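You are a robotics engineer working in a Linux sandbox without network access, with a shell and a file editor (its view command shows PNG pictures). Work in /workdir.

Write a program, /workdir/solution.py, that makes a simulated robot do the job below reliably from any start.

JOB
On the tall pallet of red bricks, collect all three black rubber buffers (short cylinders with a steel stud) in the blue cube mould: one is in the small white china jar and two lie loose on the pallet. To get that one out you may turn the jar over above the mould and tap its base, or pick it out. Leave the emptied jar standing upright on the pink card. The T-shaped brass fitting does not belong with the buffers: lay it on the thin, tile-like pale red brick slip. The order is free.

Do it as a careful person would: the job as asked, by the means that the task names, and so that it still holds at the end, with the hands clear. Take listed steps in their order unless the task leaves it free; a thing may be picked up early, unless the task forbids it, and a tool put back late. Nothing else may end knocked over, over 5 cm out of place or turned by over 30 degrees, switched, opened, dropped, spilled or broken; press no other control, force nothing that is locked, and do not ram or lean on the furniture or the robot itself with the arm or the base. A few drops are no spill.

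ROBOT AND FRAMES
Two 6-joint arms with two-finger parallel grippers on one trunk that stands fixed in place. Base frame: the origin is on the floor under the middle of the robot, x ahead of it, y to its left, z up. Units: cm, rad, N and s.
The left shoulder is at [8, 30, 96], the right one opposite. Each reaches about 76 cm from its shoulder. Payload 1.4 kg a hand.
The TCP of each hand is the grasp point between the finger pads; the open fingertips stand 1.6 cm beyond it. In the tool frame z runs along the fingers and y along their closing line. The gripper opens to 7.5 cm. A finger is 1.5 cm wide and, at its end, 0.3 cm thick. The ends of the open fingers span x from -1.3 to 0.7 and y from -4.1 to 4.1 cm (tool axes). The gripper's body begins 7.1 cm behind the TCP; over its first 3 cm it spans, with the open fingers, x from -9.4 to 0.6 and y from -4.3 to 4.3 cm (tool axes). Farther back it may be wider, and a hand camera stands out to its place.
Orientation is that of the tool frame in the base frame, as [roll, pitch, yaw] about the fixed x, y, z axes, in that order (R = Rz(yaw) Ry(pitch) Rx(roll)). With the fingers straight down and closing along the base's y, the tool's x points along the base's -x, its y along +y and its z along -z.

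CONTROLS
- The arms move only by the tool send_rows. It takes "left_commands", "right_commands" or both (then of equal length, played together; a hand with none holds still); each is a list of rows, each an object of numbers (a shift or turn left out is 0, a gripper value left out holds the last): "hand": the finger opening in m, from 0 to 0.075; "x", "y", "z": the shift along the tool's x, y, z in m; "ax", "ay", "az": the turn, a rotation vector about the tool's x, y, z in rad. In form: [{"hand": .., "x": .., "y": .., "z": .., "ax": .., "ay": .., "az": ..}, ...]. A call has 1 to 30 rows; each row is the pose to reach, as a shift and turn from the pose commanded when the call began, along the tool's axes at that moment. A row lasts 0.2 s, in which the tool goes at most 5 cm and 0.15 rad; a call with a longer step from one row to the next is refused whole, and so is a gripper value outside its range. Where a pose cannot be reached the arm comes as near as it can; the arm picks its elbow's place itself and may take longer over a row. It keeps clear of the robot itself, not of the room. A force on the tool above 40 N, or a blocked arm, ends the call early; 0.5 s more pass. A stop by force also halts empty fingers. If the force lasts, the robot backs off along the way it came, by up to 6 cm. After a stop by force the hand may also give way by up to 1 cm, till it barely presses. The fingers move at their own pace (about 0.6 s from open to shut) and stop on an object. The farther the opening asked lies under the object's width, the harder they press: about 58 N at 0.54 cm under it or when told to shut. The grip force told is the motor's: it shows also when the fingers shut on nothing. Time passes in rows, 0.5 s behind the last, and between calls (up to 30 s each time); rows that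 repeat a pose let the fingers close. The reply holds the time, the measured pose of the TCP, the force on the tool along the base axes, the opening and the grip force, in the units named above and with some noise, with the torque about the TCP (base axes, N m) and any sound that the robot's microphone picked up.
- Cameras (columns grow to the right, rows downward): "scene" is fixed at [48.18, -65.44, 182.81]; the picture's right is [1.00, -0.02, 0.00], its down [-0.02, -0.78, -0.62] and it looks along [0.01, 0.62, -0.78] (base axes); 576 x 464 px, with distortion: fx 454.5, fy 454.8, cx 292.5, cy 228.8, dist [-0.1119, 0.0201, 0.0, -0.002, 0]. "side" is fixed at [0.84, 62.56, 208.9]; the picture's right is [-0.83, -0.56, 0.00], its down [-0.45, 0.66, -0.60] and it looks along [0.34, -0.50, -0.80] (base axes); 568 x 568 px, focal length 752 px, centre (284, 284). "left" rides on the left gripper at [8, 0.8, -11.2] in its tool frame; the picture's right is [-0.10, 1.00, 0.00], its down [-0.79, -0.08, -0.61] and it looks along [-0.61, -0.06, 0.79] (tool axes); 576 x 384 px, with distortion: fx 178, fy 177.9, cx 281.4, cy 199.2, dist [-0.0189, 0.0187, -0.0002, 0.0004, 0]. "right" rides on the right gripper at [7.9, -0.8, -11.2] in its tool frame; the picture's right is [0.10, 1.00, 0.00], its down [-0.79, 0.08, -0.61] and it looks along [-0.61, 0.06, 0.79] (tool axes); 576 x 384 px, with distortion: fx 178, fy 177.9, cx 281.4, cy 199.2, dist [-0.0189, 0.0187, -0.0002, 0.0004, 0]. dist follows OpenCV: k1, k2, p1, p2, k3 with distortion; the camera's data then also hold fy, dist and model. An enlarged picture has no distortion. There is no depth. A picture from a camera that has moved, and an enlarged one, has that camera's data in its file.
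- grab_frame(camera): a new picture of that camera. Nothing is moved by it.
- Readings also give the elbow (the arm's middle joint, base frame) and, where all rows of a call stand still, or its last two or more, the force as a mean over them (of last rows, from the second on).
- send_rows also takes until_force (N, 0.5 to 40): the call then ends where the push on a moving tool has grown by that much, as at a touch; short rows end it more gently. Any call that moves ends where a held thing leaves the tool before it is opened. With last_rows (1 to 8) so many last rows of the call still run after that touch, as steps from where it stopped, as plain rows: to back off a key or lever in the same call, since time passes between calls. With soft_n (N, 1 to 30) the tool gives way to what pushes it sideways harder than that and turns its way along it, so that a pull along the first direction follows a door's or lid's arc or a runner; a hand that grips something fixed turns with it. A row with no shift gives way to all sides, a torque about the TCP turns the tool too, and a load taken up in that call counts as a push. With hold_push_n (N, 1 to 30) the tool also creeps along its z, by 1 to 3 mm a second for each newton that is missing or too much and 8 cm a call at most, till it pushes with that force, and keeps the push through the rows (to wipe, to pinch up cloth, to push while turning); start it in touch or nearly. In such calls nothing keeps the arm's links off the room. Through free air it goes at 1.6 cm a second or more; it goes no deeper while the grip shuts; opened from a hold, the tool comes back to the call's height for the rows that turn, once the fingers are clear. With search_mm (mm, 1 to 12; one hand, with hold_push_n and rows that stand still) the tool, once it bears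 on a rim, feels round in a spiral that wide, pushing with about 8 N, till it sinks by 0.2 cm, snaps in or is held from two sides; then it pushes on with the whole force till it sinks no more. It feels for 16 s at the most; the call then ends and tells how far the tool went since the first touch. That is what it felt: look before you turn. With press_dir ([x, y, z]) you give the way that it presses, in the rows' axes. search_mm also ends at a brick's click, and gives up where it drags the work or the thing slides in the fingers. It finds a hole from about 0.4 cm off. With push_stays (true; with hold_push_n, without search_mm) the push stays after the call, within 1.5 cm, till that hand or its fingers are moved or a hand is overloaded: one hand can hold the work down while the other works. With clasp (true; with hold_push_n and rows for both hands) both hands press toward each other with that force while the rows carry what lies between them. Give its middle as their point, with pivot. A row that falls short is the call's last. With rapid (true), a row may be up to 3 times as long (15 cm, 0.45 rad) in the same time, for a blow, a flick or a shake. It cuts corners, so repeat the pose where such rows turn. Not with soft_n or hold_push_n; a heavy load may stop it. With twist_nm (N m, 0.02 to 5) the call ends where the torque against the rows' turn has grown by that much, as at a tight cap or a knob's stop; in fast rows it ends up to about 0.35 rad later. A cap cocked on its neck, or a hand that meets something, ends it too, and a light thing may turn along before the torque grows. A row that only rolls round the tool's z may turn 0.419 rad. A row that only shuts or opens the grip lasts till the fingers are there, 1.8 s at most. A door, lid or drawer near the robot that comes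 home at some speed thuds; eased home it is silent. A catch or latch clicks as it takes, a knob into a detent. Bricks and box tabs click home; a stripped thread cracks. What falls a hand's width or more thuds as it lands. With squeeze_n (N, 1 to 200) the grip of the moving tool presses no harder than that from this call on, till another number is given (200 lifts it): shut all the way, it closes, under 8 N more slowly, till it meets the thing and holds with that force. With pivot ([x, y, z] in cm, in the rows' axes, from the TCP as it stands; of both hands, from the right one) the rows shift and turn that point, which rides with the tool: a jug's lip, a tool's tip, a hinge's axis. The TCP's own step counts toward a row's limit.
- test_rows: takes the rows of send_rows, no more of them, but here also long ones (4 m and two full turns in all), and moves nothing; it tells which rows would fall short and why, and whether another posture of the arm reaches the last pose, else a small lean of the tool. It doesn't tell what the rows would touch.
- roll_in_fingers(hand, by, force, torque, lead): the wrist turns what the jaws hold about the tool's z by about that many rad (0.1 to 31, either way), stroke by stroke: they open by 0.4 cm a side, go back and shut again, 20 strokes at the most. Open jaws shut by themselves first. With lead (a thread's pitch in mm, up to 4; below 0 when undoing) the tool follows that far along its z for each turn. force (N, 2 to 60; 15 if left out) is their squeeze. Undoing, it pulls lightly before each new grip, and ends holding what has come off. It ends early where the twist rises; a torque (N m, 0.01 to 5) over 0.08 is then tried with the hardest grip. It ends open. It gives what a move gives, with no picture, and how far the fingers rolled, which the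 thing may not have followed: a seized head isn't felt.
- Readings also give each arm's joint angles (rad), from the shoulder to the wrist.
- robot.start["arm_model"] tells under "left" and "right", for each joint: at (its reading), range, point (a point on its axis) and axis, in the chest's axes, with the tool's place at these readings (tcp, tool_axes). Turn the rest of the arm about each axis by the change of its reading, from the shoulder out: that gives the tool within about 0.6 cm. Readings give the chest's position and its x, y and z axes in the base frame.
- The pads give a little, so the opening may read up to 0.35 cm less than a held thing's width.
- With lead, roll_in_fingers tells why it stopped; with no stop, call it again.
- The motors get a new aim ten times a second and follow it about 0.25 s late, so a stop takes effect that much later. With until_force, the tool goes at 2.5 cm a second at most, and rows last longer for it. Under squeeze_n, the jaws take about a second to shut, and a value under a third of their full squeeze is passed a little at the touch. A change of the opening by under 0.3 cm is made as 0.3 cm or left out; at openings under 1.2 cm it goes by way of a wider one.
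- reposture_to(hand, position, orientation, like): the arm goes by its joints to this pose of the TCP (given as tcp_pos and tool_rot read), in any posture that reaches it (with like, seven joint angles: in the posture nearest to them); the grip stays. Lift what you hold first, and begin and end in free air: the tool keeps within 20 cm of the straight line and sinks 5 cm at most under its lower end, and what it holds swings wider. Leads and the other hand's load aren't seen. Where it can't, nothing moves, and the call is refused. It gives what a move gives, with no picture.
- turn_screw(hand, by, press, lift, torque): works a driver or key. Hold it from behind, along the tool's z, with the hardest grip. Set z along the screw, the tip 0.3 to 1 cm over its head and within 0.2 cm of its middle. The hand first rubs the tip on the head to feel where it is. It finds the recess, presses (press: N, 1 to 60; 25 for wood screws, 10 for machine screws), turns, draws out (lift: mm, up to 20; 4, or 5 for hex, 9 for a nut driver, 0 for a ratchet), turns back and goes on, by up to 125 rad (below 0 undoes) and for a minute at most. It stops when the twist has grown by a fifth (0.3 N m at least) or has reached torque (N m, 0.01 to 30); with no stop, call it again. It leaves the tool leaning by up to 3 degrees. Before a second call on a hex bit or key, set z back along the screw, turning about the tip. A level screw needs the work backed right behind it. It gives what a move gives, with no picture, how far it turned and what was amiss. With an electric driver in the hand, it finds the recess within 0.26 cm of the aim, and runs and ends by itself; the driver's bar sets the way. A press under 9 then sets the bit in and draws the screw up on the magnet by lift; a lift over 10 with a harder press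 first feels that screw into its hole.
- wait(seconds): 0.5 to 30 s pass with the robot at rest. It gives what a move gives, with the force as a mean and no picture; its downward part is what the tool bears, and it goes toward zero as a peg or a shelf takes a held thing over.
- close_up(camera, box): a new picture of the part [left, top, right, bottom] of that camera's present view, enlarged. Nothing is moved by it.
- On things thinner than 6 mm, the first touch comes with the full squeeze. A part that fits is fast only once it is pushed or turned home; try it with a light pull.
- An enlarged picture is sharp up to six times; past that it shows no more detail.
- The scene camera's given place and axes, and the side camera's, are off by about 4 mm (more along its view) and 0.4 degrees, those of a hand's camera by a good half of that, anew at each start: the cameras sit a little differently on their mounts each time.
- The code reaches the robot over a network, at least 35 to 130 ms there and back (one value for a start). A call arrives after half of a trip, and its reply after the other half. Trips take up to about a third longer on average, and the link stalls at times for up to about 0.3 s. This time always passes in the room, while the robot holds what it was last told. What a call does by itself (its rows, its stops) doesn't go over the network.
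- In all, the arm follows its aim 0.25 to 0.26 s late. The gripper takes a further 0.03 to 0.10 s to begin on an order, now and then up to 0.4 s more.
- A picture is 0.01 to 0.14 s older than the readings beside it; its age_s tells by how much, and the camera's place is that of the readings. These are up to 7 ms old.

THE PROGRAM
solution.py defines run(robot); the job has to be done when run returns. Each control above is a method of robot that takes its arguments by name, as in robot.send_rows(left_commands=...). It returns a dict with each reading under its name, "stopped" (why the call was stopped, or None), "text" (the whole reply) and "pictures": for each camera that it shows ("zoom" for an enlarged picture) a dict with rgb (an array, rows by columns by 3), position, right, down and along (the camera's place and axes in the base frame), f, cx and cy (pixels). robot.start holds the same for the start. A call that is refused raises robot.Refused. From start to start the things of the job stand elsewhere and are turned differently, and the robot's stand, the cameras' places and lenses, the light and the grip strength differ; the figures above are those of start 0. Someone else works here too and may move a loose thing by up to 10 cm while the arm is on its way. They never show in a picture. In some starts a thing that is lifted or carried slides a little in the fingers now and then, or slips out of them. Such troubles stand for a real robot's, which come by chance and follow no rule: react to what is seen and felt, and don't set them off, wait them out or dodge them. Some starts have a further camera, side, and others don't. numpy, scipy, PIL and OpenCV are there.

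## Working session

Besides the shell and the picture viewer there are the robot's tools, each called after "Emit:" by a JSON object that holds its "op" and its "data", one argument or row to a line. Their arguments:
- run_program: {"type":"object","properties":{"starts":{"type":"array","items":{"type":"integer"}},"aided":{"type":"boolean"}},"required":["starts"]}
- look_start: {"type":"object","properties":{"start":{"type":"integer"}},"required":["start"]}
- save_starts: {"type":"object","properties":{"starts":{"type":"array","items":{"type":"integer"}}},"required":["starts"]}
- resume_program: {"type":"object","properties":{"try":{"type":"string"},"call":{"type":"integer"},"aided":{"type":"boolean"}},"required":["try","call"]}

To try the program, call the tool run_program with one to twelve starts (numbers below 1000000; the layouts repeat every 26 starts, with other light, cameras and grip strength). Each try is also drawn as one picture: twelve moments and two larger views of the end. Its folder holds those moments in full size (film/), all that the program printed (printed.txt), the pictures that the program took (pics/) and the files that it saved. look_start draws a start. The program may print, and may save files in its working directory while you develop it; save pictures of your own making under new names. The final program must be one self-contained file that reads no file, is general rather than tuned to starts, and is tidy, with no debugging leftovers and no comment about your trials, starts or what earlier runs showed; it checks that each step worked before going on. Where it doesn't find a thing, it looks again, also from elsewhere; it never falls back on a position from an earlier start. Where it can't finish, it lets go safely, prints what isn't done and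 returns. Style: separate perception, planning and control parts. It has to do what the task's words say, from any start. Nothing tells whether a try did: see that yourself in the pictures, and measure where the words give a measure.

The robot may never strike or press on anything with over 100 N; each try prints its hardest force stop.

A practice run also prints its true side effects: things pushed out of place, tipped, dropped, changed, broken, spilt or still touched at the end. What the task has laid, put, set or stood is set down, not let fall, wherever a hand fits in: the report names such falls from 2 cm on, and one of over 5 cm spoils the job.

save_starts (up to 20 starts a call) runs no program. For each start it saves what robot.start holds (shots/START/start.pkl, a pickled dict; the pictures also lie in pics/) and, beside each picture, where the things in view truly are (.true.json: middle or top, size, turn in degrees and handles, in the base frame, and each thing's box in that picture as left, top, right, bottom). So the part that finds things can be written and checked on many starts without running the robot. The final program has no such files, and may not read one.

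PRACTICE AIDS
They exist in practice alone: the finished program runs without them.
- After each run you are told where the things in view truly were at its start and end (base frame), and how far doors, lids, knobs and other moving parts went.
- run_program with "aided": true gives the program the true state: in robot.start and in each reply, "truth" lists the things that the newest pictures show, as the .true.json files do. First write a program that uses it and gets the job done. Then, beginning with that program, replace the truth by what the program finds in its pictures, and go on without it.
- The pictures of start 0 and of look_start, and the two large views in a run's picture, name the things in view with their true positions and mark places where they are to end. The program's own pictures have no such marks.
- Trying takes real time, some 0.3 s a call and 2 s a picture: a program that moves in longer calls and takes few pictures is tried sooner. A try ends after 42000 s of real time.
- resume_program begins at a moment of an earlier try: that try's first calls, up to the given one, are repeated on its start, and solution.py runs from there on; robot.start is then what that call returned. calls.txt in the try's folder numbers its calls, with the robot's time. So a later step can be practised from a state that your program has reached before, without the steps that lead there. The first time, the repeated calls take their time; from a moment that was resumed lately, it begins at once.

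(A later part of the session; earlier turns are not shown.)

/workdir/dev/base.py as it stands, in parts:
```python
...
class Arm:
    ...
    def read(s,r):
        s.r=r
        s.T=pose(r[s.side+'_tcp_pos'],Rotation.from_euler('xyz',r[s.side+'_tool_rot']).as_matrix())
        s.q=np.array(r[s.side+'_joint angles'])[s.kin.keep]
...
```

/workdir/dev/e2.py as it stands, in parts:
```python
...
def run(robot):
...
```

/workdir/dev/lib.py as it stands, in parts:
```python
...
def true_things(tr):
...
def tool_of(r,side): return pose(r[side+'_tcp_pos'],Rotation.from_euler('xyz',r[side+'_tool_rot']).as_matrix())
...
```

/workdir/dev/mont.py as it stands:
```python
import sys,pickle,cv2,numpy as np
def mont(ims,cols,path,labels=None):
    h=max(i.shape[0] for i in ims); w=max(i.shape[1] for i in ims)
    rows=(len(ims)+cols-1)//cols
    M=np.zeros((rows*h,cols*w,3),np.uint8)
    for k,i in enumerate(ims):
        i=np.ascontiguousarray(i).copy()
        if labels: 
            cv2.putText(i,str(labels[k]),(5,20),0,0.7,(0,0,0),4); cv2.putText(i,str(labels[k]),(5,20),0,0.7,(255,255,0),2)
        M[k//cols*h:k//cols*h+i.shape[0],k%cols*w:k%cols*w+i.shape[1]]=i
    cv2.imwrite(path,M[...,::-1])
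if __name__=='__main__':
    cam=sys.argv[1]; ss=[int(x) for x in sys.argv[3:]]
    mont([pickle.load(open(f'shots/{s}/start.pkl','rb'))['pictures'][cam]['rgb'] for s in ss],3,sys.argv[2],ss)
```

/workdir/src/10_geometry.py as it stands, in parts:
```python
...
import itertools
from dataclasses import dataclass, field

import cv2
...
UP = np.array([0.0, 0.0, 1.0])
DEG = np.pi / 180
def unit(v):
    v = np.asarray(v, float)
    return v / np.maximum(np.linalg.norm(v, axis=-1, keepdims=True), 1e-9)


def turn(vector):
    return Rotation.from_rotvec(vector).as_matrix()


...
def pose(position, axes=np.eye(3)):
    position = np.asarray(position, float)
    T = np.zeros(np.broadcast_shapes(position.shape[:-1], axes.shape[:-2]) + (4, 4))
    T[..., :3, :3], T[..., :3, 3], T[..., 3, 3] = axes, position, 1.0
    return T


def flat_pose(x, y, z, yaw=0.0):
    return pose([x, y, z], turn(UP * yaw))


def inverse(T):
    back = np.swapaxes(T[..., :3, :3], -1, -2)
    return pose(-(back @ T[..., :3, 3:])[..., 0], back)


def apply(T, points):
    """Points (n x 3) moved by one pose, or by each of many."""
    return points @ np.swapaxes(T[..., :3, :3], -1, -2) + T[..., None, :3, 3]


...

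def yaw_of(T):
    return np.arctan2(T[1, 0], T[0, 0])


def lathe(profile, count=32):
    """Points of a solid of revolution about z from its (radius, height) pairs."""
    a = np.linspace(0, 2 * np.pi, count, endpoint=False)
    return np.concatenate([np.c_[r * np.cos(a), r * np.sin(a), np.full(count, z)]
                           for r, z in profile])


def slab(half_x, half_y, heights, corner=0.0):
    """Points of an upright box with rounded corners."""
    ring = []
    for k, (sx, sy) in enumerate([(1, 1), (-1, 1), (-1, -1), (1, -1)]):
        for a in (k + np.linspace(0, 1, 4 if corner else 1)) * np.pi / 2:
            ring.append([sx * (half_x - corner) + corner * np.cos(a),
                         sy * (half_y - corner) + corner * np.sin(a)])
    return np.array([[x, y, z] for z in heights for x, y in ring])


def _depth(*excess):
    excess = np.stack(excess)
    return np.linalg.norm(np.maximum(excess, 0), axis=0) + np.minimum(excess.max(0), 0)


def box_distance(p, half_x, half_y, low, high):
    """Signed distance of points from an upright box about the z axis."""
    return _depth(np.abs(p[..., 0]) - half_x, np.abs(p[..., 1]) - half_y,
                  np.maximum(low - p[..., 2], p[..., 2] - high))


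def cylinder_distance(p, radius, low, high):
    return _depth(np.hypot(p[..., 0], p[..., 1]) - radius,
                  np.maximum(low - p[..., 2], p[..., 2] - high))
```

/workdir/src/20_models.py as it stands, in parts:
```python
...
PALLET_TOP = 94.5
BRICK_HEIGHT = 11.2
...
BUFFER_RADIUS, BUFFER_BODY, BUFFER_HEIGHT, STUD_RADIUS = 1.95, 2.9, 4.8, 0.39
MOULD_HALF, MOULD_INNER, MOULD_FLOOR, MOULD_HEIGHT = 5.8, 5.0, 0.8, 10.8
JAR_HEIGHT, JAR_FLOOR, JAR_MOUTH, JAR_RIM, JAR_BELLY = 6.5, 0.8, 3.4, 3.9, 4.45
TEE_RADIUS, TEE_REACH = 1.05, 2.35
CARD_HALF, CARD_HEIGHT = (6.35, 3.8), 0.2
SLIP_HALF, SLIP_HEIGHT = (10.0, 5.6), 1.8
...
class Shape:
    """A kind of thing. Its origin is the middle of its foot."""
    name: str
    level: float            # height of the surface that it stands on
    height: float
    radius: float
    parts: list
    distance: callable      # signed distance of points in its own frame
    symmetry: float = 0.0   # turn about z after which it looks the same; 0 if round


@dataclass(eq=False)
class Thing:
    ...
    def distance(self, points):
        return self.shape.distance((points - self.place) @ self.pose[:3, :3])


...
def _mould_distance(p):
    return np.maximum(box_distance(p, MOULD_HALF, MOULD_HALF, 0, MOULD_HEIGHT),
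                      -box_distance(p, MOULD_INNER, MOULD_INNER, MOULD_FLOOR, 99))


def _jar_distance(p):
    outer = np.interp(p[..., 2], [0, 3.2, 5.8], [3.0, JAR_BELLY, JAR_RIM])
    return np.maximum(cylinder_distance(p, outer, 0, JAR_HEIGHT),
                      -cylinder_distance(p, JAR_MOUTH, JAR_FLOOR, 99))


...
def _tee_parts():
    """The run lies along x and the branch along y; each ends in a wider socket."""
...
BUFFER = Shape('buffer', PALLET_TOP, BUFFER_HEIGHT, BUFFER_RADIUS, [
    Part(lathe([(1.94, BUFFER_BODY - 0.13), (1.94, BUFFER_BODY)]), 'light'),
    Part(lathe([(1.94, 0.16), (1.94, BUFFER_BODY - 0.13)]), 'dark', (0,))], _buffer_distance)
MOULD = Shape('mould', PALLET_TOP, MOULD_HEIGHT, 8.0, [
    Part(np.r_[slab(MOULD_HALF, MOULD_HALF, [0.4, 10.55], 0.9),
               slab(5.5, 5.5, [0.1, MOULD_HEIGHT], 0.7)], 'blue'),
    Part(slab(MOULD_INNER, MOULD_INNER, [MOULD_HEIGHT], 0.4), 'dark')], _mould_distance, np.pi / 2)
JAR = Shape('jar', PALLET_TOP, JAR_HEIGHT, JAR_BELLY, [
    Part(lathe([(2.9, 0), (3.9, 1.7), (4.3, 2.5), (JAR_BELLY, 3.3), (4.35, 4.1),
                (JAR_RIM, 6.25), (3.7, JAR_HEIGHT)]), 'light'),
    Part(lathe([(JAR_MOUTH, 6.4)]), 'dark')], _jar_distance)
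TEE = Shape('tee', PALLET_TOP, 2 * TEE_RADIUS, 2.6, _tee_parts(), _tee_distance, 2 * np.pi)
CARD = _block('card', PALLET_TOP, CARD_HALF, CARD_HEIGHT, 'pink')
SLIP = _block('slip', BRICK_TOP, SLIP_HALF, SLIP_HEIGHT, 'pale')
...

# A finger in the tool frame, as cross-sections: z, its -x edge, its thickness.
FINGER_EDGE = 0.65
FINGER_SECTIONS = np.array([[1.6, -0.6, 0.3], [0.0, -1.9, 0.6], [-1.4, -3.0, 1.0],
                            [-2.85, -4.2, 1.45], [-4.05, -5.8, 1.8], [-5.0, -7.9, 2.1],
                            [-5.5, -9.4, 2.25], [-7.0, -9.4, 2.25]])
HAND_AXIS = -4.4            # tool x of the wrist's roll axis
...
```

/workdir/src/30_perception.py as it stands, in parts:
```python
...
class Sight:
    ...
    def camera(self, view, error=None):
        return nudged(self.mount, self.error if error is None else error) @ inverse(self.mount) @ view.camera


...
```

```bash
cd /workdir
python - <<'E'
import re
s=open('src/10_geometry.py').read()
s=s.replace('''def yaw_of(T):
    return np.arctan2(T[1, 0], T[0, 0])
''','''def yaw_of(T):
    return np.arctan2(T[..., 1, 0], T[..., 0, 0])


def about(axis, angles):
    """Turns about the x (0), y (1) or z (2) axis."""
    angles = np.asarray(angles, float)
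    i, j = (axis + 1) % 3, (axis + 2) % 3
    R = np.zeros(angles.shape + (3, 3))
    R[..., axis, axis] = 1
    R[..., i, i] = R[..., j, j] = np.cos(angles)
    R[..., j, i] = np.sin(angles)
    R[..., i, j] = -R[..., j, i]
    return R


def rotate(R, vectors):
    return (R @ np.asarray(vectors, float)[..., None])[..., 0]


def search(cost, low, high, count=120, rounds=9):
    """The cheapest point found in a box, and its cost, by differential evolution."""
    rng = np.random.default_rng(0)
    low, high = np.asarray(low, float), np.asarray(high, float)
    trials = rng.uniform(low, high, (4 * count, len(low)))
    best, costs = trials[:0], np.zeros(0)
    for _ in range(rounds):
        trials, costs = np.r_[best, trials], np.r_[costs, cost(trials)]
        order = np.argsort(costs)[:count // 5]
        best, costs = trials[order], costs[order]
        a, b, c = rng.integers(len(best), size=(3, count))
        trials = np.clip(best[np.minimum(a, b)] + rng.uniform(0.3, 0.9, (count, 1)) * (best[b] - best[c])
                         + rng.normal(0, 0.01, (count, len(low))) * (high - low), low, high)
    return best[0], costs[0]
''')
s=s.replace('''    return pose([x, y, z], turn(UP * yaw))''','''    return pose([x, y, z], about(2, yaw))''')
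s=s.replace('''def _depth(*excess):
    excess = np.stack(excess)
    return np.linalg.norm(np.maximum(excess, 0), axis=0) + np.minimum(excess.max(0), 0)
''','''def _depth(*excess):
    outside = np.sqrt(sum(np.maximum(e, 0) ** 2 for e in excess))
    return np.where(outside > 0, outside, reduce(np.maximum, excess))
''')
s=s.replace("from dataclasses import dataclass, field\n","from dataclasses import dataclass, field, replace\nfrom functools import reduce\n")
open('src/10_geometry.py','w').write(s)
E
cat > src/40_kinematics.py <<'E'
# =============================================================================
# Kinematics
# =============================================================================

def tool_axes(heading, tilt):
    """The fingers point down, tilted up toward the heading, and close level across it."""
    return about(2, heading) @ about(1, np.pi - np.asarray(tilt))


class Kinematics:
    """One arm: base turn, shoulder, elbow, wrist pitch, wrist yaw and roll."""

    def __init__(self, model, chest):
        self.used = [i for i, (low, high) in enumerate(model['range']) if high > low]
        self.limits, at, points, axes = (np.array(model[key])[self.used]
                                         for key in ('range', 'at', 'point', 'axis'))
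        T, joints = np.eye(4), []
        for point, axis, change in zip(points + chest, unit(axes), [0, 0, 0, 0, np.pi / 2, 0] - at):
            R = turn(axis * change)
            T = T @ pose(point - R @ point, R)
            joints.append(apply(T, point[None])[0])
        base, shoulder, elbow, wrist, knuckle, roll = joints
        self.sign = np.sign(axes[0, 2])
        self.base = np.r_[base[:2], shoulder[2]]
        self.offset, self.upper = shoulder[0] - base[0], elbow[2] - shoulder[2]
        self.fore, self.link = np.linalg.norm(wrist - elbow), knuckle[2] - wrist[2]
        self.crook = np.arctan2(elbow[0] - wrist[0], wrist[2] - elbow[2])
        self.hand = apply(T, np.array([model['tcp']]) + chest)[0] - np.r_[roll[:2], knuckle[2]]

    def bearing(self, points):
        return np.arctan2(points[..., 1] - self.base[1], points[..., 0] - self.base[0])

    def joints(self, tools):
        """Joint angles for tool poses, and by how much the arm could still stretch."""
        R = tools[..., :3, :3]
        knuckle = tools[..., :3, 3] - R @ self.hand
        yaw = self.bearing(knuckle)
        M = about(2, -yaw) @ R
        pitch = np.arctan2(M[..., 0, 2], M[..., 2, 2]) % (2 * np.pi)
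        side = -np.arcsin(np.clip(M[..., 1, 2], -1, 1))
        roll = np.arctan2(M[..., 1, 0], M[..., 1, 1])
        out = np.linalg.norm((knuckle - self.base)[..., :2], axis=-1) - self.offset - self.link * np.sin(pitch)
        up = knuckle[..., 2] - self.base[2] - self.link * np.cos(pitch)
        span = np.hypot(out, up)
        bend = np.arccos(np.clip((span ** 2 - self.upper ** 2 - self.fore ** 2)
                                 / (2 * self.upper * self.fore), -1, 1))
        shoulder = np.arctan2(out, up) - np.arctan2(self.fore * np.sin(bend),
                                                    self.upper + self.fore * np.cos(bend))
        elbow = bend + self.crook
        angles = [self.sign * yaw, shoulder, elbow, pitch - shoulder - elbow,
                  np.pi / 2 + self.sign * side, self.sign * roll]
        return np.stack(angles, -1), self.upper + self.fore - span

    def place(self, angles):
        """Tool poses for joint angles, and the places of shoulder, elbow, wrist and knuckle."""
        yaw, shoulder, elbow, wrist, side, roll = np.moveaxis(angles, -1, 0)
        swing, pitch = about(2, self.sign * yaw), shoulder + elbow + wrist
        chain = [self.base + swing[..., 0] * self.offset]
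        for length, lean in ((self.upper, shoulder), (self.fore, shoulder + elbow - self.crook),
                             (self.link, pitch)):
            chain.append(chain[-1] + (swing @ about(1, lean))[..., 2] * length)
        R = swing @ about(1, pitch) @ about(0, self.sign * (side - np.pi / 2)) @ about(2, self.sign * roll)
        return pose(chain[-1] + R @ self.hand, R), np.stack(chain, -2)

    def strain(self, tools):
        """0 for poses well within reach, 1 at its end, more beyond."""
        angles, slack = self.joints(tools)
        room = np.minimum(angles - self.limits[:, 0], self.limits[:, 1] - angles).min(-1)
        return np.maximum(0, np.maximum(1 - slack / 1.6, 1 - room / (9 * DEG)))


E
python - <<'E'
s=open('/workdir/src/20_models.py').read()
s=s.replace('''    symmetry: float = 0.0   # turn about z after which it looks the same; 0 if round

''','''    symmetry: float = 0.0   # turn about z after which it looks the same; 0 if round
    skin: np.ndarray = None  # points of its surface, if it is ever carried

''')
s=s.replace("-box_distance(p, MOULD_INNER, MOULD_INNER, MOULD_FLOOR, 99))","-box_distance(p, MOULD_INNER, MOULD_INNER, -99, 99))")
s=s.replace("-cylinder_distance(p, JAR_MOUTH, JAR_FLOOR, 99))","JAR_MOUTH - np.hypot(p[..., 0], p[..., 1]))")
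s=s.replace("'dark', (0,))], _buffer_distance)","'dark', (0,))], _buffer_distance,\n    skin=lathe([(1.0, 0), (BUFFER_RADIUS, 0), (BUFFER_RADIUS, 1.5), (BUFFER_RADIUS, BUFFER_BODY)], 14))")
s=s.replace("'dark')], _jar_distance)","'dark')], _jar_distance,\n    skin=lathe([(2.9, 0), (JAR_BELLY, 3.0), (JAR_RIM, JAR_HEIGHT)], 20))")
s=s.replace("_tee_distance, 2 * np.pi)","_tee_distance, 2 * np.pi,\n            np.concatenate([part.points[::2] for part in _tee_parts()[2:]]))")
s=s.replace('''
# A finger in the tool frame''','''# The stack's origin is its front left corner; it reaches back along x and to the right.
STACK = Shape('stack', PALLET_TOP, BRICK_HEIGHT, 200.0, [],
              lambda p: box_distance(p - [50, -50, 0], 50, 50, 0, BRICK_HEIGHT))
PALLET = Shape('pallet', PALLET_TOP, 0.0, 200.0, [], lambda p: p[..., 2])

# A finger in the tool frame''')
s+='''def finger_points(opening):
    """Points on the edges and faces of both fingers (tool frame)."""
    heights = np.r_[np.arange(1.6, -6.0, -0.6), -7.0]
    edges, thicks = (np.interp(-heights, -FINGER_SECTIONS[:, 0], FINGER_SECTIONS[:, k]) for k in (1, 2))
    finger = np.array([[x, opening / 2 + y, z] for z, edge, thick in zip(heights, edges, thicks)
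                       for x, y in ((FINGER_EDGE, thick), (edge, thick), (FINGER_EDGE, 0), (edge, 0),
                                    ((FINGER_EDGE + edge) / 2, thick))])
    return np.r_[finger, finger * [1, -1, 1]]


# Balls (x, y, z, radius) that fill the hand's rail, motors, camera stalk and camera.
HAND_BALLS = np.array(
    [[x, y, -7.9, 0.95] for x in np.linspace(-8.6, -0.2, 7) for y in np.linspace(-3.5, 3.5, 6)
     if abs(x - HAND_AXIS) > 4 or abs(y) > 3]
    + [[HAND_AXIS, 0, z, 3.0] for z in (-11.0, -13.5, -16.0, -18.5)] + [[-9.0, 0, -16.6, 3.2]]
    + [[x, 0, -12.1, 1.0] for x in np.arange(-1, 7.5, 1.2)]
    + [[8.7, y, -12.1, 1.6] for y in (-0.8, 0.8)])
LINK_RADIUS = 3.8


'''
open('/workdir/src/20_models.py','w').write(s)
E
cat > src/50_planning.py <<'E'
# =============================================================================
# Planning
# =============================================================================

CLASH = 10.0                # cost of a pose that touches something or is at the end of the reach
FLAT = (PALLET, CARD, SLIP)  # surfaces that fingers and load are meant to come close to


@dataclass
class Way:
    """A key pose of the tool and the way up from it. The fields may hold many ways.

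    Going up, the pivot draws back toward the arm's base by lean for each cm,
    and the tool tilts outward about it by rate for each cm.
    """
    key: np.ndarray
    pivot: np.ndarray
    bearing: np.ndarray
    lean: np.ndarray
    rate: np.ndarray
    height: float

    def at(self, heights):
        heights = np.asarray(heights, float)
        swing = about(2, self.bearing)[..., None, :, :]
        tilt = swing @ about(1, -self.rate[..., None] * heights) @ np.swapaxes(swing, -1, -2)
        rise = (UP - swing[..., 0] * self.lean[..., None, None]) * heights[:, None]
        pivot, key = self.pivot[..., None, :], self.key[..., None, :, :]
        return pose(pivot + rise + rotate(tilt, key[..., :3, 3] - pivot), tilt @ key[..., :3, :3])

    def between(self, start, end):
        return self.at(np.linspace(start, end, int(abs(end - start)) + 2)[1:])

    @property
    def top(self):
        return self.at([self.height])[..., 0, :, :]

    def first(self):
        return Way(self.key[0], self.pivot[0], self.bearing[0, ...], self.lean[0, ...],
                   self.rate[0, ...], self.height)


@dataclass
class Grip:
    """A way of taking a thing: the fingers close on a point of it."""
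    point: np.ndarray       # in the thing's frame; the fingertips come down to its height
    width: float
    opening: float
    squeeze: float
    heading: float = None   # of the tool in the thing's frame; None if any will do
    turns_along: bool = False  # whether the point goes round the thing with the heading


STUD_GRIPS = [Grip(np.array([0, 0, BUFFER_BODY + 0.25]), 2 * STUD_RADIUS, 2.4, 60)]
RIM_GRIPS = [Grip(np.array([0, side * (JAR_MOUTH + JAR_RIM) / 2, JAR_HEIGHT - 2.2]), JAR_RIM - JAR_MOUTH,
                  3.0, 35, turns_along=True) for side in (-1, 1)]
TEE_GRIPS = ([Grip(np.array([0, 0.2, 0.25]), 2 * TEE_REACH, 7.0, 45, k * np.pi / 2) for k in (1, 3)]
             + [Grip(np.array([0, 0.65, 0.25]), TEE_REACH + TEE_RADIUS, 5.8, 45, k * np.pi) for k in (0, 1)])
GRIPS = {'buffer': STUD_GRIPS, 'jar': RIM_GRIPS, 'tee': TEE_GRIPS}


@dataclass
class Site:
    """Where a kind of thing is set down, in the frame of the thing that receives it."""
    shape: Shape
    floor: float
    half: tuple             # how far its middle may lie off the site's middle
    lean: float             # how far it may lean when it is let go
    lift: float             # how high above the floor it may be let go
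    height: float           # of the way up


SITES = {'buffer': Site(MOULD, MOULD_FLOOR, (2.8, 2.8), 50 * DEG, 4.0, 13.0),
         'jar': Site(CARD, CARD_HEIGHT, (2.0, 0.3), 0.0, 0.0, 6.0),
         'tee': Site(SLIP, SLIP_HEIGHT, (7.0, 2.6), 55 * DEG, 1.0, 5.0)}


def heading_of(axes):
    return np.arctan2(-axes[..., 0, 1], axes[..., 1, 1])


class Planner:
    """Finds poses and paths for one arm among the solids.

    as_read turns true tool poses into those that the arm has to be told.
    """

    def __init__(self, kinematics, as_read, solids):
        self.kinematics, self.as_read, self.solids = kinematics, as_read, solids

    def crowding(self, tools, opening, load=None, skip=(), room=1.0):
        """For each run of tool poses (n x k), the cost of passing close to the solids.

        load holds the points of what is carried, in the tool frame, for each run.
        """
        fingers = finger_points(opening)
        links = self.kinematics.place(self.kinematics.joints(tools)[0])[1]
        forearm = links[..., 2:3, :] + np.array([0, 0.25, 0.5])[:, None] * (links[..., 1:2, :] - links[..., 2:3, :])
        groups = [(apply(tools, HAND_BALLS[:, :3]), HAND_BALLS[:, 3], 2.0),
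                  (forearm, LINK_RADIUS, 2.5),
                  (apply(tools, fingers), 0.0, 1.1 - 0.1 * fingers[:, 2])]
        if load is not None:
            groups.append((apply(tools, load[..., None, :, :]), 0.0, 0.7))
        cost = np.zeros(len(tools))
        for solid in self.solids:
            if solid in skip:
                continue
            worst = np.zeros(len(tools))
            for points, radii, wanted in groups[:2 if solid.shape in FLAT and room == 1 else None]:
                wanted = wanted + room - 1
                bounds = points.reshape(-1, 3)
                nearest = np.clip(solid.middle, bounds.min(0), bounds.max(0))
                if np.linalg.norm(nearest - solid.middle) < solid.shape.radius + solid.shape.height / 2 + 5 + room:
                    gaps = (solid.distance(points) - radii) / wanted
                    worst = np.maximum(worst, 1 - gaps.min((-1, -2)))
            cost += CLASH * worst ** 3
        return cost

    def way_cost(self, way, opening, load=None, skip=()):
        tools = way.at(way.height * np.array([0, 0.15, 0.35, 0.6, 0.8, 1]))
        cost = CLASH * self.kinematics.strain(self.as_read(tools)).max(-1) ** 3 + 8 * way.rate
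        ok = cost < CLASH
        if ok.any():
            cost[ok] += self.crowding(tools[ok], opening, None if load is None else load[ok], skip)
        return np.where(ok, cost, 1e3 + cost)

    def grasps(self, thing, grip, choice):
        """Ways to grip a thing; each choice is heading off the bearing, tilt, lean and rate."""
        swerve, tilt, lean, rate = choice.T
        bearing = np.full(len(choice), self.kinematics.bearing(thing.place))
        heading = bearing + swerve if grip.heading is None else 0 * swerve + yaw_of(thing.pose) + grip.heading
        swing = about(2, heading)
        point = thing.place + rotate(swing if grip.turns_along else thing.pose[:3, :3], grip.point) + 0 * swing[..., 0]
        tips = FINGER_SECTIONS[0, 0] * np.cos(tilt) + FINGER_EDGE * np.sin(tilt)
        key = pose(point - 0.55 * swing[..., 0] + UP * tips[:, None], tool_axes(heading, tilt))
        return Way(key, thing.middle + 0 * point, bearing, lean, rate, 9.0)

    def grasp_costs(self, thing, grip, choice):
        way = self.grasps(thing, grip, choice)
        load = apply(inverse(way.key) @ thing.pose, thing.shape.skin)
        return self.way_cost(way, grip.opening, load, (thing,)) + 0.6 * choice[:, 0] ** 2 + 0.3 * choice[:, 1]

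    def releases(self, shape, held, opening, target, choice):
        """Ways to set down a thing that has the pose held in the tool frame; and its poses there.

        Each choice is its place on the site, heading off the bearing, its two
        leans, its height over the floor, and the way's lean and rate.
        """
        x, y, swerve, pitch, sideways, lift, lean, rate = choice.T
        site = SITES[shape.name]
        spot = apply(target.pose, np.c_[x, y, 0 * x + site.floor])
        bearing = self.kinematics.bearing(spot)
        level = np.swapaxes(held[..., :3, :3], -1, -2)
        axes = (about(2, bearing + swerve) @ about(1, -pitch) @ about(0, sideways)
                @ about(2, -heading_of(level)) @ level)
        turned = pose(np.zeros(3), axes)
        middle = apply(turned @ held, UP[None] * shape.height / 2)[:, 0]
        lowest = np.minimum(apply(turned @ held, shape.skin)[..., 2].min(-1),
                            apply(turned, finger_points(opening)[np.r_[:10, 70:80]])[..., 2].min(-1) - 0.15)
        key = pose(spot - np.c_[middle[:, :2], lowest - lift], axes)
        return Way(key, key[:, :3, 3] + middle, bearing, lean, rate, site.height), key @ held

    def release_costs(self, thing, held, opening, target, choice):
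        site = SITES[thing.shape.name]
        way, poses = self.releases(thing.shape, held, opening, target, choice)
        load = apply(held, thing.shape.skin) + np.zeros((len(choice), 1, 1))
        fall = way.pivot[:, 2] - (target.place[2] + site.floor + thing.shape.height / 2)
        leaning = np.arccos(np.clip(poses[:, 2, 2], -1, 1))
        cost = self.way_cost(way, opening, load, (thing,)) + 0.6 * choice[:, 2] ** 2
        cost += np.maximum(fall, 0) * (0.7 + 0.25 * fall) + 3 * leaning ** 2
        if site.shape is not MOULD:
            return cost + 0.6 * ((choice[:, :2] / np.maximum(site.half, 1.5)) ** 2).sum(1)
        inmates = [s for s in self.solids if s is not thing and s.shape.name == 'buffer' and holds(target, s)]
        if len(inmates) < 2:    # keep the near side free for those to come
            off = way.pivot[:, :2] - target.place[:2]
            ahead = off @ about(2, self.kinematics.bearing(target.place))[:2, 0]
            cost += 0.5 * (4 - ahead) + 0.5 * (4 - np.linalg.norm(off, axis=1))
        return cost

    GRASP_BOX = np.array([[-60 * DEG, 60 * DEG], [0, 72 * DEG], [0, 0.5], [0, 2.6 * DEG]])

    @staticmethod
    def release_box(site):
        reach = np.array([*site.half, 60 * DEG, site.lean, site.lean])
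        return np.r_[np.c_[-reach, reach], [[0, site.lift], [0, 0.8], [0, 2.6 * DEG]]]

    def plan_grasp(self, thing, grip, target):
        """The choice of grasp that is best together with its release, and the cost of both."""
        opening = grip.width + RELEASE_GAP

        def cost(choice):
            total = self.grasp_costs(thing, grip, choice[:, :4])
            ok = total < 1e3
            if ok.any():
                held = inverse(self.grasps(thing, grip, choice[ok, :4]).key) @ thing.pose
                total[ok] += self.release_costs(thing, held, opening, target, choice[ok, 4:])
            return np.where(ok, total, 1e3 + total)

        choice, total = search(cost, *np.r_[self.GRASP_BOX, self.release_box(SITES[thing.shape.name])].T, rounds=16)
        return choice[:4], total

    def plan_release(self, thing, held, opening, target):
        choice, total = search(lambda c: self.release_costs(thing, held, opening, target, c),
                               *self.release_box(SITES[thing.shape.name]).T, rounds=16)
        return choice, total

    def plan_path(self, start, end, opening, load=None, skip=()):
        """Tool poses from start to end, arched as far as needed to pass clear of the solids."""
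        first, last = (self.kinematics.joints(T)[0] for T in (start, end))
        low, high = self.kinematics.limits.T

        def poses(arches, shares):
            angles = first + shares[:, None] * (last - first) + np.zeros((len(arches), 1, 1))
            angles[..., 1:4] += arches[:, None] * np.sin(np.pi * shares)[:, None] ** 0.7
            angles[..., 2] = np.maximum(angles[..., 2], min(first[2], last[2], self.kinematics.crook + 0.4))
            return self.kinematics.place(np.clip(angles, low + 0.02, high - 0.02))[0]

        def cost(arches):
            tools = poses(arches, np.linspace(0.1, 0.9, 9))
            return self.crowding(tools, opening, load, skip, room=3.5) + 2 * (arches ** 2).sum(1)

        arch = np.zeros((1, 3))
        if cost(arch)[0] > 0.3:
            arch = search(cost, [-0.7, -0.5, -0.5], [0, 0.8, 0.2], count=30, rounds=5)[0][None]
        return np.r_[poses(arch, np.linspace(0, 1, 25)[1:-1])[0], [end]]


RELEASE_GAP = 1.0           # by how much the fingers open to let go


def holds(vessel, thing):
    """Whether the thing is inside the mould or the jar."""
    x, y, _ = apply(inverse(vessel.pose), thing.middle[None])[0]
    if vessel.shape is MOULD:
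        return max(abs(x), abs(y)) < MOULD_INNER
    return np.hypot(x, y) < JAR_MOUTH


E
cat > dev/p1.py <<'E'
exec(open('/workdir/dev/lib.py').read())
def start_truth(n):
    th={}
    for f in glob.glob(f'/workdir/shots/{n}/pics/000_*.true.json'):
        for t in json.load(open(f))['things']: th[(t['name'],tuple(t['centre']))]=t
    return list(th.values())
if __name__=='__main__':
  for n in map(int,sys.argv[1:]):
    st=pickle.load(open(f'shots/{n}/start.pkl','rb'))
    th=true_things(start_truth(n)); solids=th+[Thing(PALLET,flat_pose(50,0,PALLET_TOP))]
    K={s:Kinematics(st['arm_model'][s],np.array(st['chest position'])) for s in ('left','right')}
    T=tool_of(st,'left'); q=K['left'].joints(T)[0]
    assert np.allclose(K['left'].place(q)[0],T,atol=1e-6)
    get=lambda sh:[t for t in th if t.shape is sh]
    print('==',n,[t.shape.name for t in th])
    for t in sorted(get(BUFFER),key=lambda t:-t.place[2])+get(JAR)+get(TEE):
        site=SITES[t.shape.name]
        if not get(site.shape): continue
        tg=get(site.shape)[0]; res=[]; t0=time.time()
        for s in K:
            P=Planner(K[s],lambda T:T,solids)
            for g in GRIPS[t.shape.name]:
                c,tot=P.plan_grasp(t,g,tg); res.append((tot,s,g,c,P))
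        tot,s,g,c,P=min(res,key=lambda r:r[0]); t1=time.time()
        w=P.grasps(t,g,c[None]).first(); held=inverse(w.key)@t.pose
        c2,tot2=P.plan_release(t,held,g.width+1,tg)
        w2,ps=P.releases(t.shape,held,g.width+1,tg,c2[None])
        print(t.shape.name,t.place[:2],s,'cost %.1f grasp %.1f rel %.1f'%(tot,P.grasp_costs(t,g,c[None])[0],tot2),'sw %.0f tilt %.0f lean %.1f rate %.1f'%(c[0]/DEG,c[1]/DEG,c[2],c[3]/DEG),'| xy',c2[:2].round(1),'ang',(c2[2:5]/DEG).round(),'lift %.1f lean %.1f rate %.1f'%(c2[5],c2[6],c2[7]/DEG),'t %.1f %.1f'%(t1-t0,time.time()-t1))
        t.pose=flat_pose(*w2.pivot[0,:2],tg.place[2]+site.floor,yaw_of(ps[0]))
E
python dev/p1.py 0 1 7 24
```

```text
== 0 ['buffer', 'mould', 'buffer', 'buffer', 'jar', 'card', 'tee', 'slip']
buffer [ 51.8 -15. ] right cost 7.4 grasp 1.9 rel 2.6 sw 10 tilt 27 lean 0.2 rate 1.8 | xy [-1.9  2.3] ang [-5.  9.  1.] lift 0.8 lean 0.7 rate 0.4 t 4.1 1.1
buffer [50.  21.1] left cost 7.4 grasp 0.6 rel 5.6 sw 13 tilt 43 lean 0.4 rate 2.2 | xy [2.3 1. ] ang [28. -1. -6.] lift 2.3 lean 0.4 rate 2.5 t 4.4 1.2
buffer [58.2 23.4] left cost 7.1 grasp 0.3 rel 6.7 sw 10 tilt 47 lean 0.4 rate 0.5 | xy [-0.3 -0.1] ang [-3. -8.  0.] lift 3.5 lean 0.5 rate 1.2 t 2.2 1.2
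jar [ 51.8 -15. ] right cost 0.2 grasp 0.2 rel 0.0 sw -3 tilt 31 lean 0.3 rate 0.0 | xy [0. 0.] ang [0. 0. 0.] lift 0.0 lean 0.1 rate 0.0 t 6.7 1.0
tee [49.71 13.25] left cost 3.0 grasp 0.3 rel 1.8 sw -6 tilt 45 lean 0.5 rate 0.6 | xy [ 6.8 -1.1] ang [-20.  33.   1.] lift 0.0 lean 0.5 rate 0.2 t 7.6 0.9
== 1 ['buffer', 'mould', 'buffer', 'buffer', 'jar', 'card', 'tee', 'slip']
buffer [ 52.1 -16.8] right cost 5.4 grasp 1.8 rel 4.2 sw 6 tilt 27 lean 0.2 rate 0.8 | xy [2.  2.1] ang [-21.  13.   6.] lift 1.7 lean 0.8 rate 0.8 t 4.0 1.1
buffer [59.1 22.4] left cost 6.7 grasp 0.5 rel 4.6 sw -31 tilt 41 lean 0.2 rate 0.7 | xy [ 2.3 -2.2] ang [-4.  5. -5.] lift 2.3 lean 0.7 rate 1.0 t 2.2 1.2
buffer [73.  19.3] left cost 7.6 grasp 0.8 rel 5.5 sw -0 tilt 60 lean 0.4 rate 1.1 | xy [-0.8 -0. ] ang [ 11. -22.  -3.] lift 2.5 lean 0.0 rate 1.5 t 1.8 1.2
jar [ 52.1 -16.8] right cost 0.2 grasp 0.2 rel 0.0 sw -1 tilt 29 lean 0.5 rate 0.0 | xy [0. 0.] ang [0. 0. 0.] lift 0.0 lean 0.1 rate 0.0 t 6.0 1.0
tee [50.06 12.03] left cost 10.6 grasp 6.7 rel 2.6 sw 2 tilt 49 lean 0.3 rate 1.6 | xy [7.  0.3] ang [ 11.  30. -15.] lift 0.0 lean 0.6 rate 0.1 t 5.0 0.8
== 7 ['buffer', 'mould', 'buffer', 'buffer', 'jar', 'card', 'tee', 'slip']
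buffer [52.8 -9.5] right cost 8.7 grasp 2.1 rel 7.3 sw -12 tilt 29 lean 0.0 rate 2.0 | xy [ 1.5 -1.9] ang [-28.  18.  10.] lift 2.6 lean 0.4 rate 1.8 t 3.5 0.9
buffer [52.  27.5] left cost 5.8 grasp 0.4 rel 5.6 sw -2 tilt 44 lean 0.3 rate 1.0 | xy [-2.3 -0.3] ang [ 11. -10. -12.] lift 1.8 lean 0.4 rate 1.1 t 2.2 1.1
buffer [60.1 25. ] left cost 6.7 grasp 0.4 rel 6.3 sw -14 tilt 39 lean 0.2 rate 1.4 | xy [0.6 0.8] ang [23. -4. -0.] lift 3.5 lean 0.2 rate 1.5 t 2.1 1.2
jar [52.8 -9.5] right cost 0.2 grasp 0.2 rel 0.0 sw -3 tilt 34 lean 0.5 rate 0.1 | xy [0. 0.] ang [0. 0. 0.] lift 0.0 lean 0.1 rate 0.0 t 7.5 1.0
tee [52.95 18.5 ] left cost 2.8 grasp 0.5 rel 1.9 sw -18 tilt 47 lean 0.3 rate 1.1 | xy [ 6.3 -0.2] ang [ 14.  21. -17.] lift 0.0 lean 0.8 rate 0.0 t 5.9 0.9
== 24 ['buffer', 'mould', 'buffer', 'buffer', 'jar', 'card', 'tee', 'slip']
buffer [66.3 -9.6] right cost 18.0 grasp 12.7 rel 5.1 sw 5 tilt 51 lean 0.1 rate 1.6 | xy [-2.2 -2.5] ang [-4.  1. -1.] lift 2.4 lean 0.5 rate 1.0 t 2.7 0.9
buffer [41.6 18. ] left cost 6.8 grasp 0.6 rel 9.7 sw 25 tilt 49 lean 0.3 rate 1.8 | xy [ 0.4 -2. ] ang [-4. -4. 11.] lift 3.4 lean 0.0 rate 2.4 t 4.1 1.1
buffer [49.4 21.3] left cost 6.2 grasp 0.5 rel 4.5 sw 12 tilt 50 lean 0.3 rate 1.8 | xy [-2.  2.] ang [-26.   0.  -3.] lift 2.2 lean 0.3 rate 1.4 t 3.7 1.1
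jar [66.3 -9.6] right cost 0.6 grasp 0.4 rel 0.1 sw -5 tilt 63 lean 0.4 rate 0.0 | xy [0.6 0.3] ang [-11.   0.   0.] lift 0.0 lean 0.7 rate 0.0 t 4.0 0.8
tee [48.2  11.72] left cost 2.6 grasp 0.3 rel 1.8 sw 10 tilt 48 lean 0.1 rate 0.5 | xy [ 4.8 -0.7] ang [-7. 25.  9.] lift 0.0 lean 0.8 rate 0.0 t 6.9 0.9
```

```bash
cd /workdir && ls src dev && cat > dev/p2.py <<'E'
exec(open('/workdir/dev/p1.py').read().split("if __name__")[0])
# how deep can a buffer go in an empty mould, by arm and spot?
for n in map(int,sys.argv[1:]):
    st=pickle.load(open(f'shots/{n}/start.pkl','rb'))
    th=true_things(start_truth(n)); m=[t for t in th if t.shape is MOULD][0]; solids=[m,Thing(PALLET,flat_pose(50,0,PALLET_TOP))]
    for s in ('left','right'):
        K=Kinematics(st['arm_model'][s],np.array(st['chest position'])); P=Planner(K,lambda T:T,solids)
        b=Thing(BUFFER,flat_pose(50,20,PALLET_TOP))
        print(n,s,'r',np.linalg.norm((m.place-K.base)[:2]).round(),'bearing',np.degrees(K.bearing(m.place)).round(),'yaw',np.degrees(yaw_of(m.pose)).round())
        for tilt in (25,35,45):
            held=inverse(P.grasps(b,STUD_GRIPS[0],np.array([[0,tilt*DEG,0,0]])).first().key)@b.pose
            c,tot=search(lambda c:P.release_costs(b,held,1.8,m,c),*P.release_box(SITES['buffer']).T,count=200,rounds=40)
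            w,ps=P.releases(BUFFER,held,1.8,m,c[None]); tools=w.at(13*np.array([0,.15,.35,.6,.8,1]))
            print('  ',tilt,'tot %.1f'%tot,'xy',c[:2].round(1),'ang',(c[2:5]/DEG).round(),'lift %.1f lean %.1f rate %.1f'%(c[5],c[6],c[7]/DEG),'strain',K.strain(tools)[0].round(1),'crowd',P.crowding(tools[0][:,None],1.8).round(1))
E
python dev/p2.py 0 7
```

```text
dev:
base.py
e1.py
e2.py
kin.py
lib.py
mont.py
p1.py
summ.py
t1.py
t2.py
t3.py

src:
10_geometry.py
20_models.py
30_perception.py
40_kinematics.py
50_planning.py
0 left r 55.0 bearing -36.0 yaw -88.0
   25 tot 3.7 xy [2.2 2.2] ang [ 9. 16. -1.] lift 1.1 lean 0.4 rate 2.0 strain [0.1 0.  0.  0.  0.  0. ] crowd [0.6 0.4 0.  0.  0.  0. ]
   35 tot 3.0 xy [2.3 2.4] ang [ 3.  7. -1.] lift 1.3 lean 0.6 rate 0.7 strain [0.1 0.  0.  0.  0.  0. ] crowd [0.6 0.1 0.  0.  0.  0. ]
   45 tot 3.1 xy [2.  2.7] ang [10. -1.  0.] lift 1.5 lean 0.8 rate 0.3 strain [0.1 0.  0.  0.  0.  0. ] crowd [0.7 0.  0.  0.  0.  0. ]
0 right r 53.0 bearing 32.0 yaw -88.0
   25 tot 2.7 xy [-1.9  2.2] ang [-2. 10.  2.] lift 0.8 lean 0.7 rate 0.3 strain [0.1 0.  0.  0.  0.  0.1] crowd [0.4 0.2 0.  0.  0.  0. ]
   35 tot 2.6 xy [-1.7  2.5] ang [-12.   2.   1.] lift 1.0 lean 0.7 rate 0.7 strain [0. 0. 0. 0. 0. 0.] crowd [0.4 0.  0.  0.  0.  0. ]
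   45 tot 2.3 xy [-2.2  2.5] ang [-25.  -7.   9.] lift 0.2 lean 0.5 rate 0.4 strain [0. 0. 0. 0. 0. 0.] crowd [0.9 0.  0.  0.  0.  0. ]
7 left r 52.0 bearing -28.0 yaw 90.0
   25 tot 2.8 xy [-1.8 -2.3] ang [ 6. 10. -2.] lift 0.8 lean 0.5 rate 0.8 strain [0.2 0.  0.  0.  0.  0. ] crowd [0.3 0.  0.  0.  0.  0. ]
   35 tot 2.2 xy [-2.3 -2.5] ang [22.  1. -8.] lift 0.2 lean 0.3 rate 1.6 strain [0. 0. 0. 0. 0. 0.] crowd [0.8 0.  0.  0.  0.  0. ]
   45 tot 2.3 xy [-2.3 -2.6] ang [24. -7. -9.] lift 0.2 lean 0.6 rate 0.3 strain [0. 0. 0. 0. 0. 0.] crowd [1. 0. 0. 0. 0. 0.]
7 right r 58.0 bearing 37.0 yaw 90.0
   25 tot 6.3 xy [ 2.1 -2. ] ang [-17.  22.   8.] lift 2.2 lean 0.8 rate 0.3 strain [0.2 0.  0.  0.  0.  0. ] crowd [0.6 0.  0.  0.  0.  0. ]
   35 tot 4.8 xy [ 2.3 -2.3] ang [ 2. 13.  0.] lift 1.7 lean 0.7 rate 0.2 strain [0.2 0.  0.  0.  0.  0.1] crowd [1.1 0.2 0.  0.  0.  0. ]
   45 tot 4.4 xy [ 2.5 -2.5] ang [-3.  5.  1.] lift 2.2 lean 0.6 rate 0.3 strain [0.2 0.  0.  0.  0.  0.1] crowd [0.7 0.  0.  0.  0.  0. ]
```

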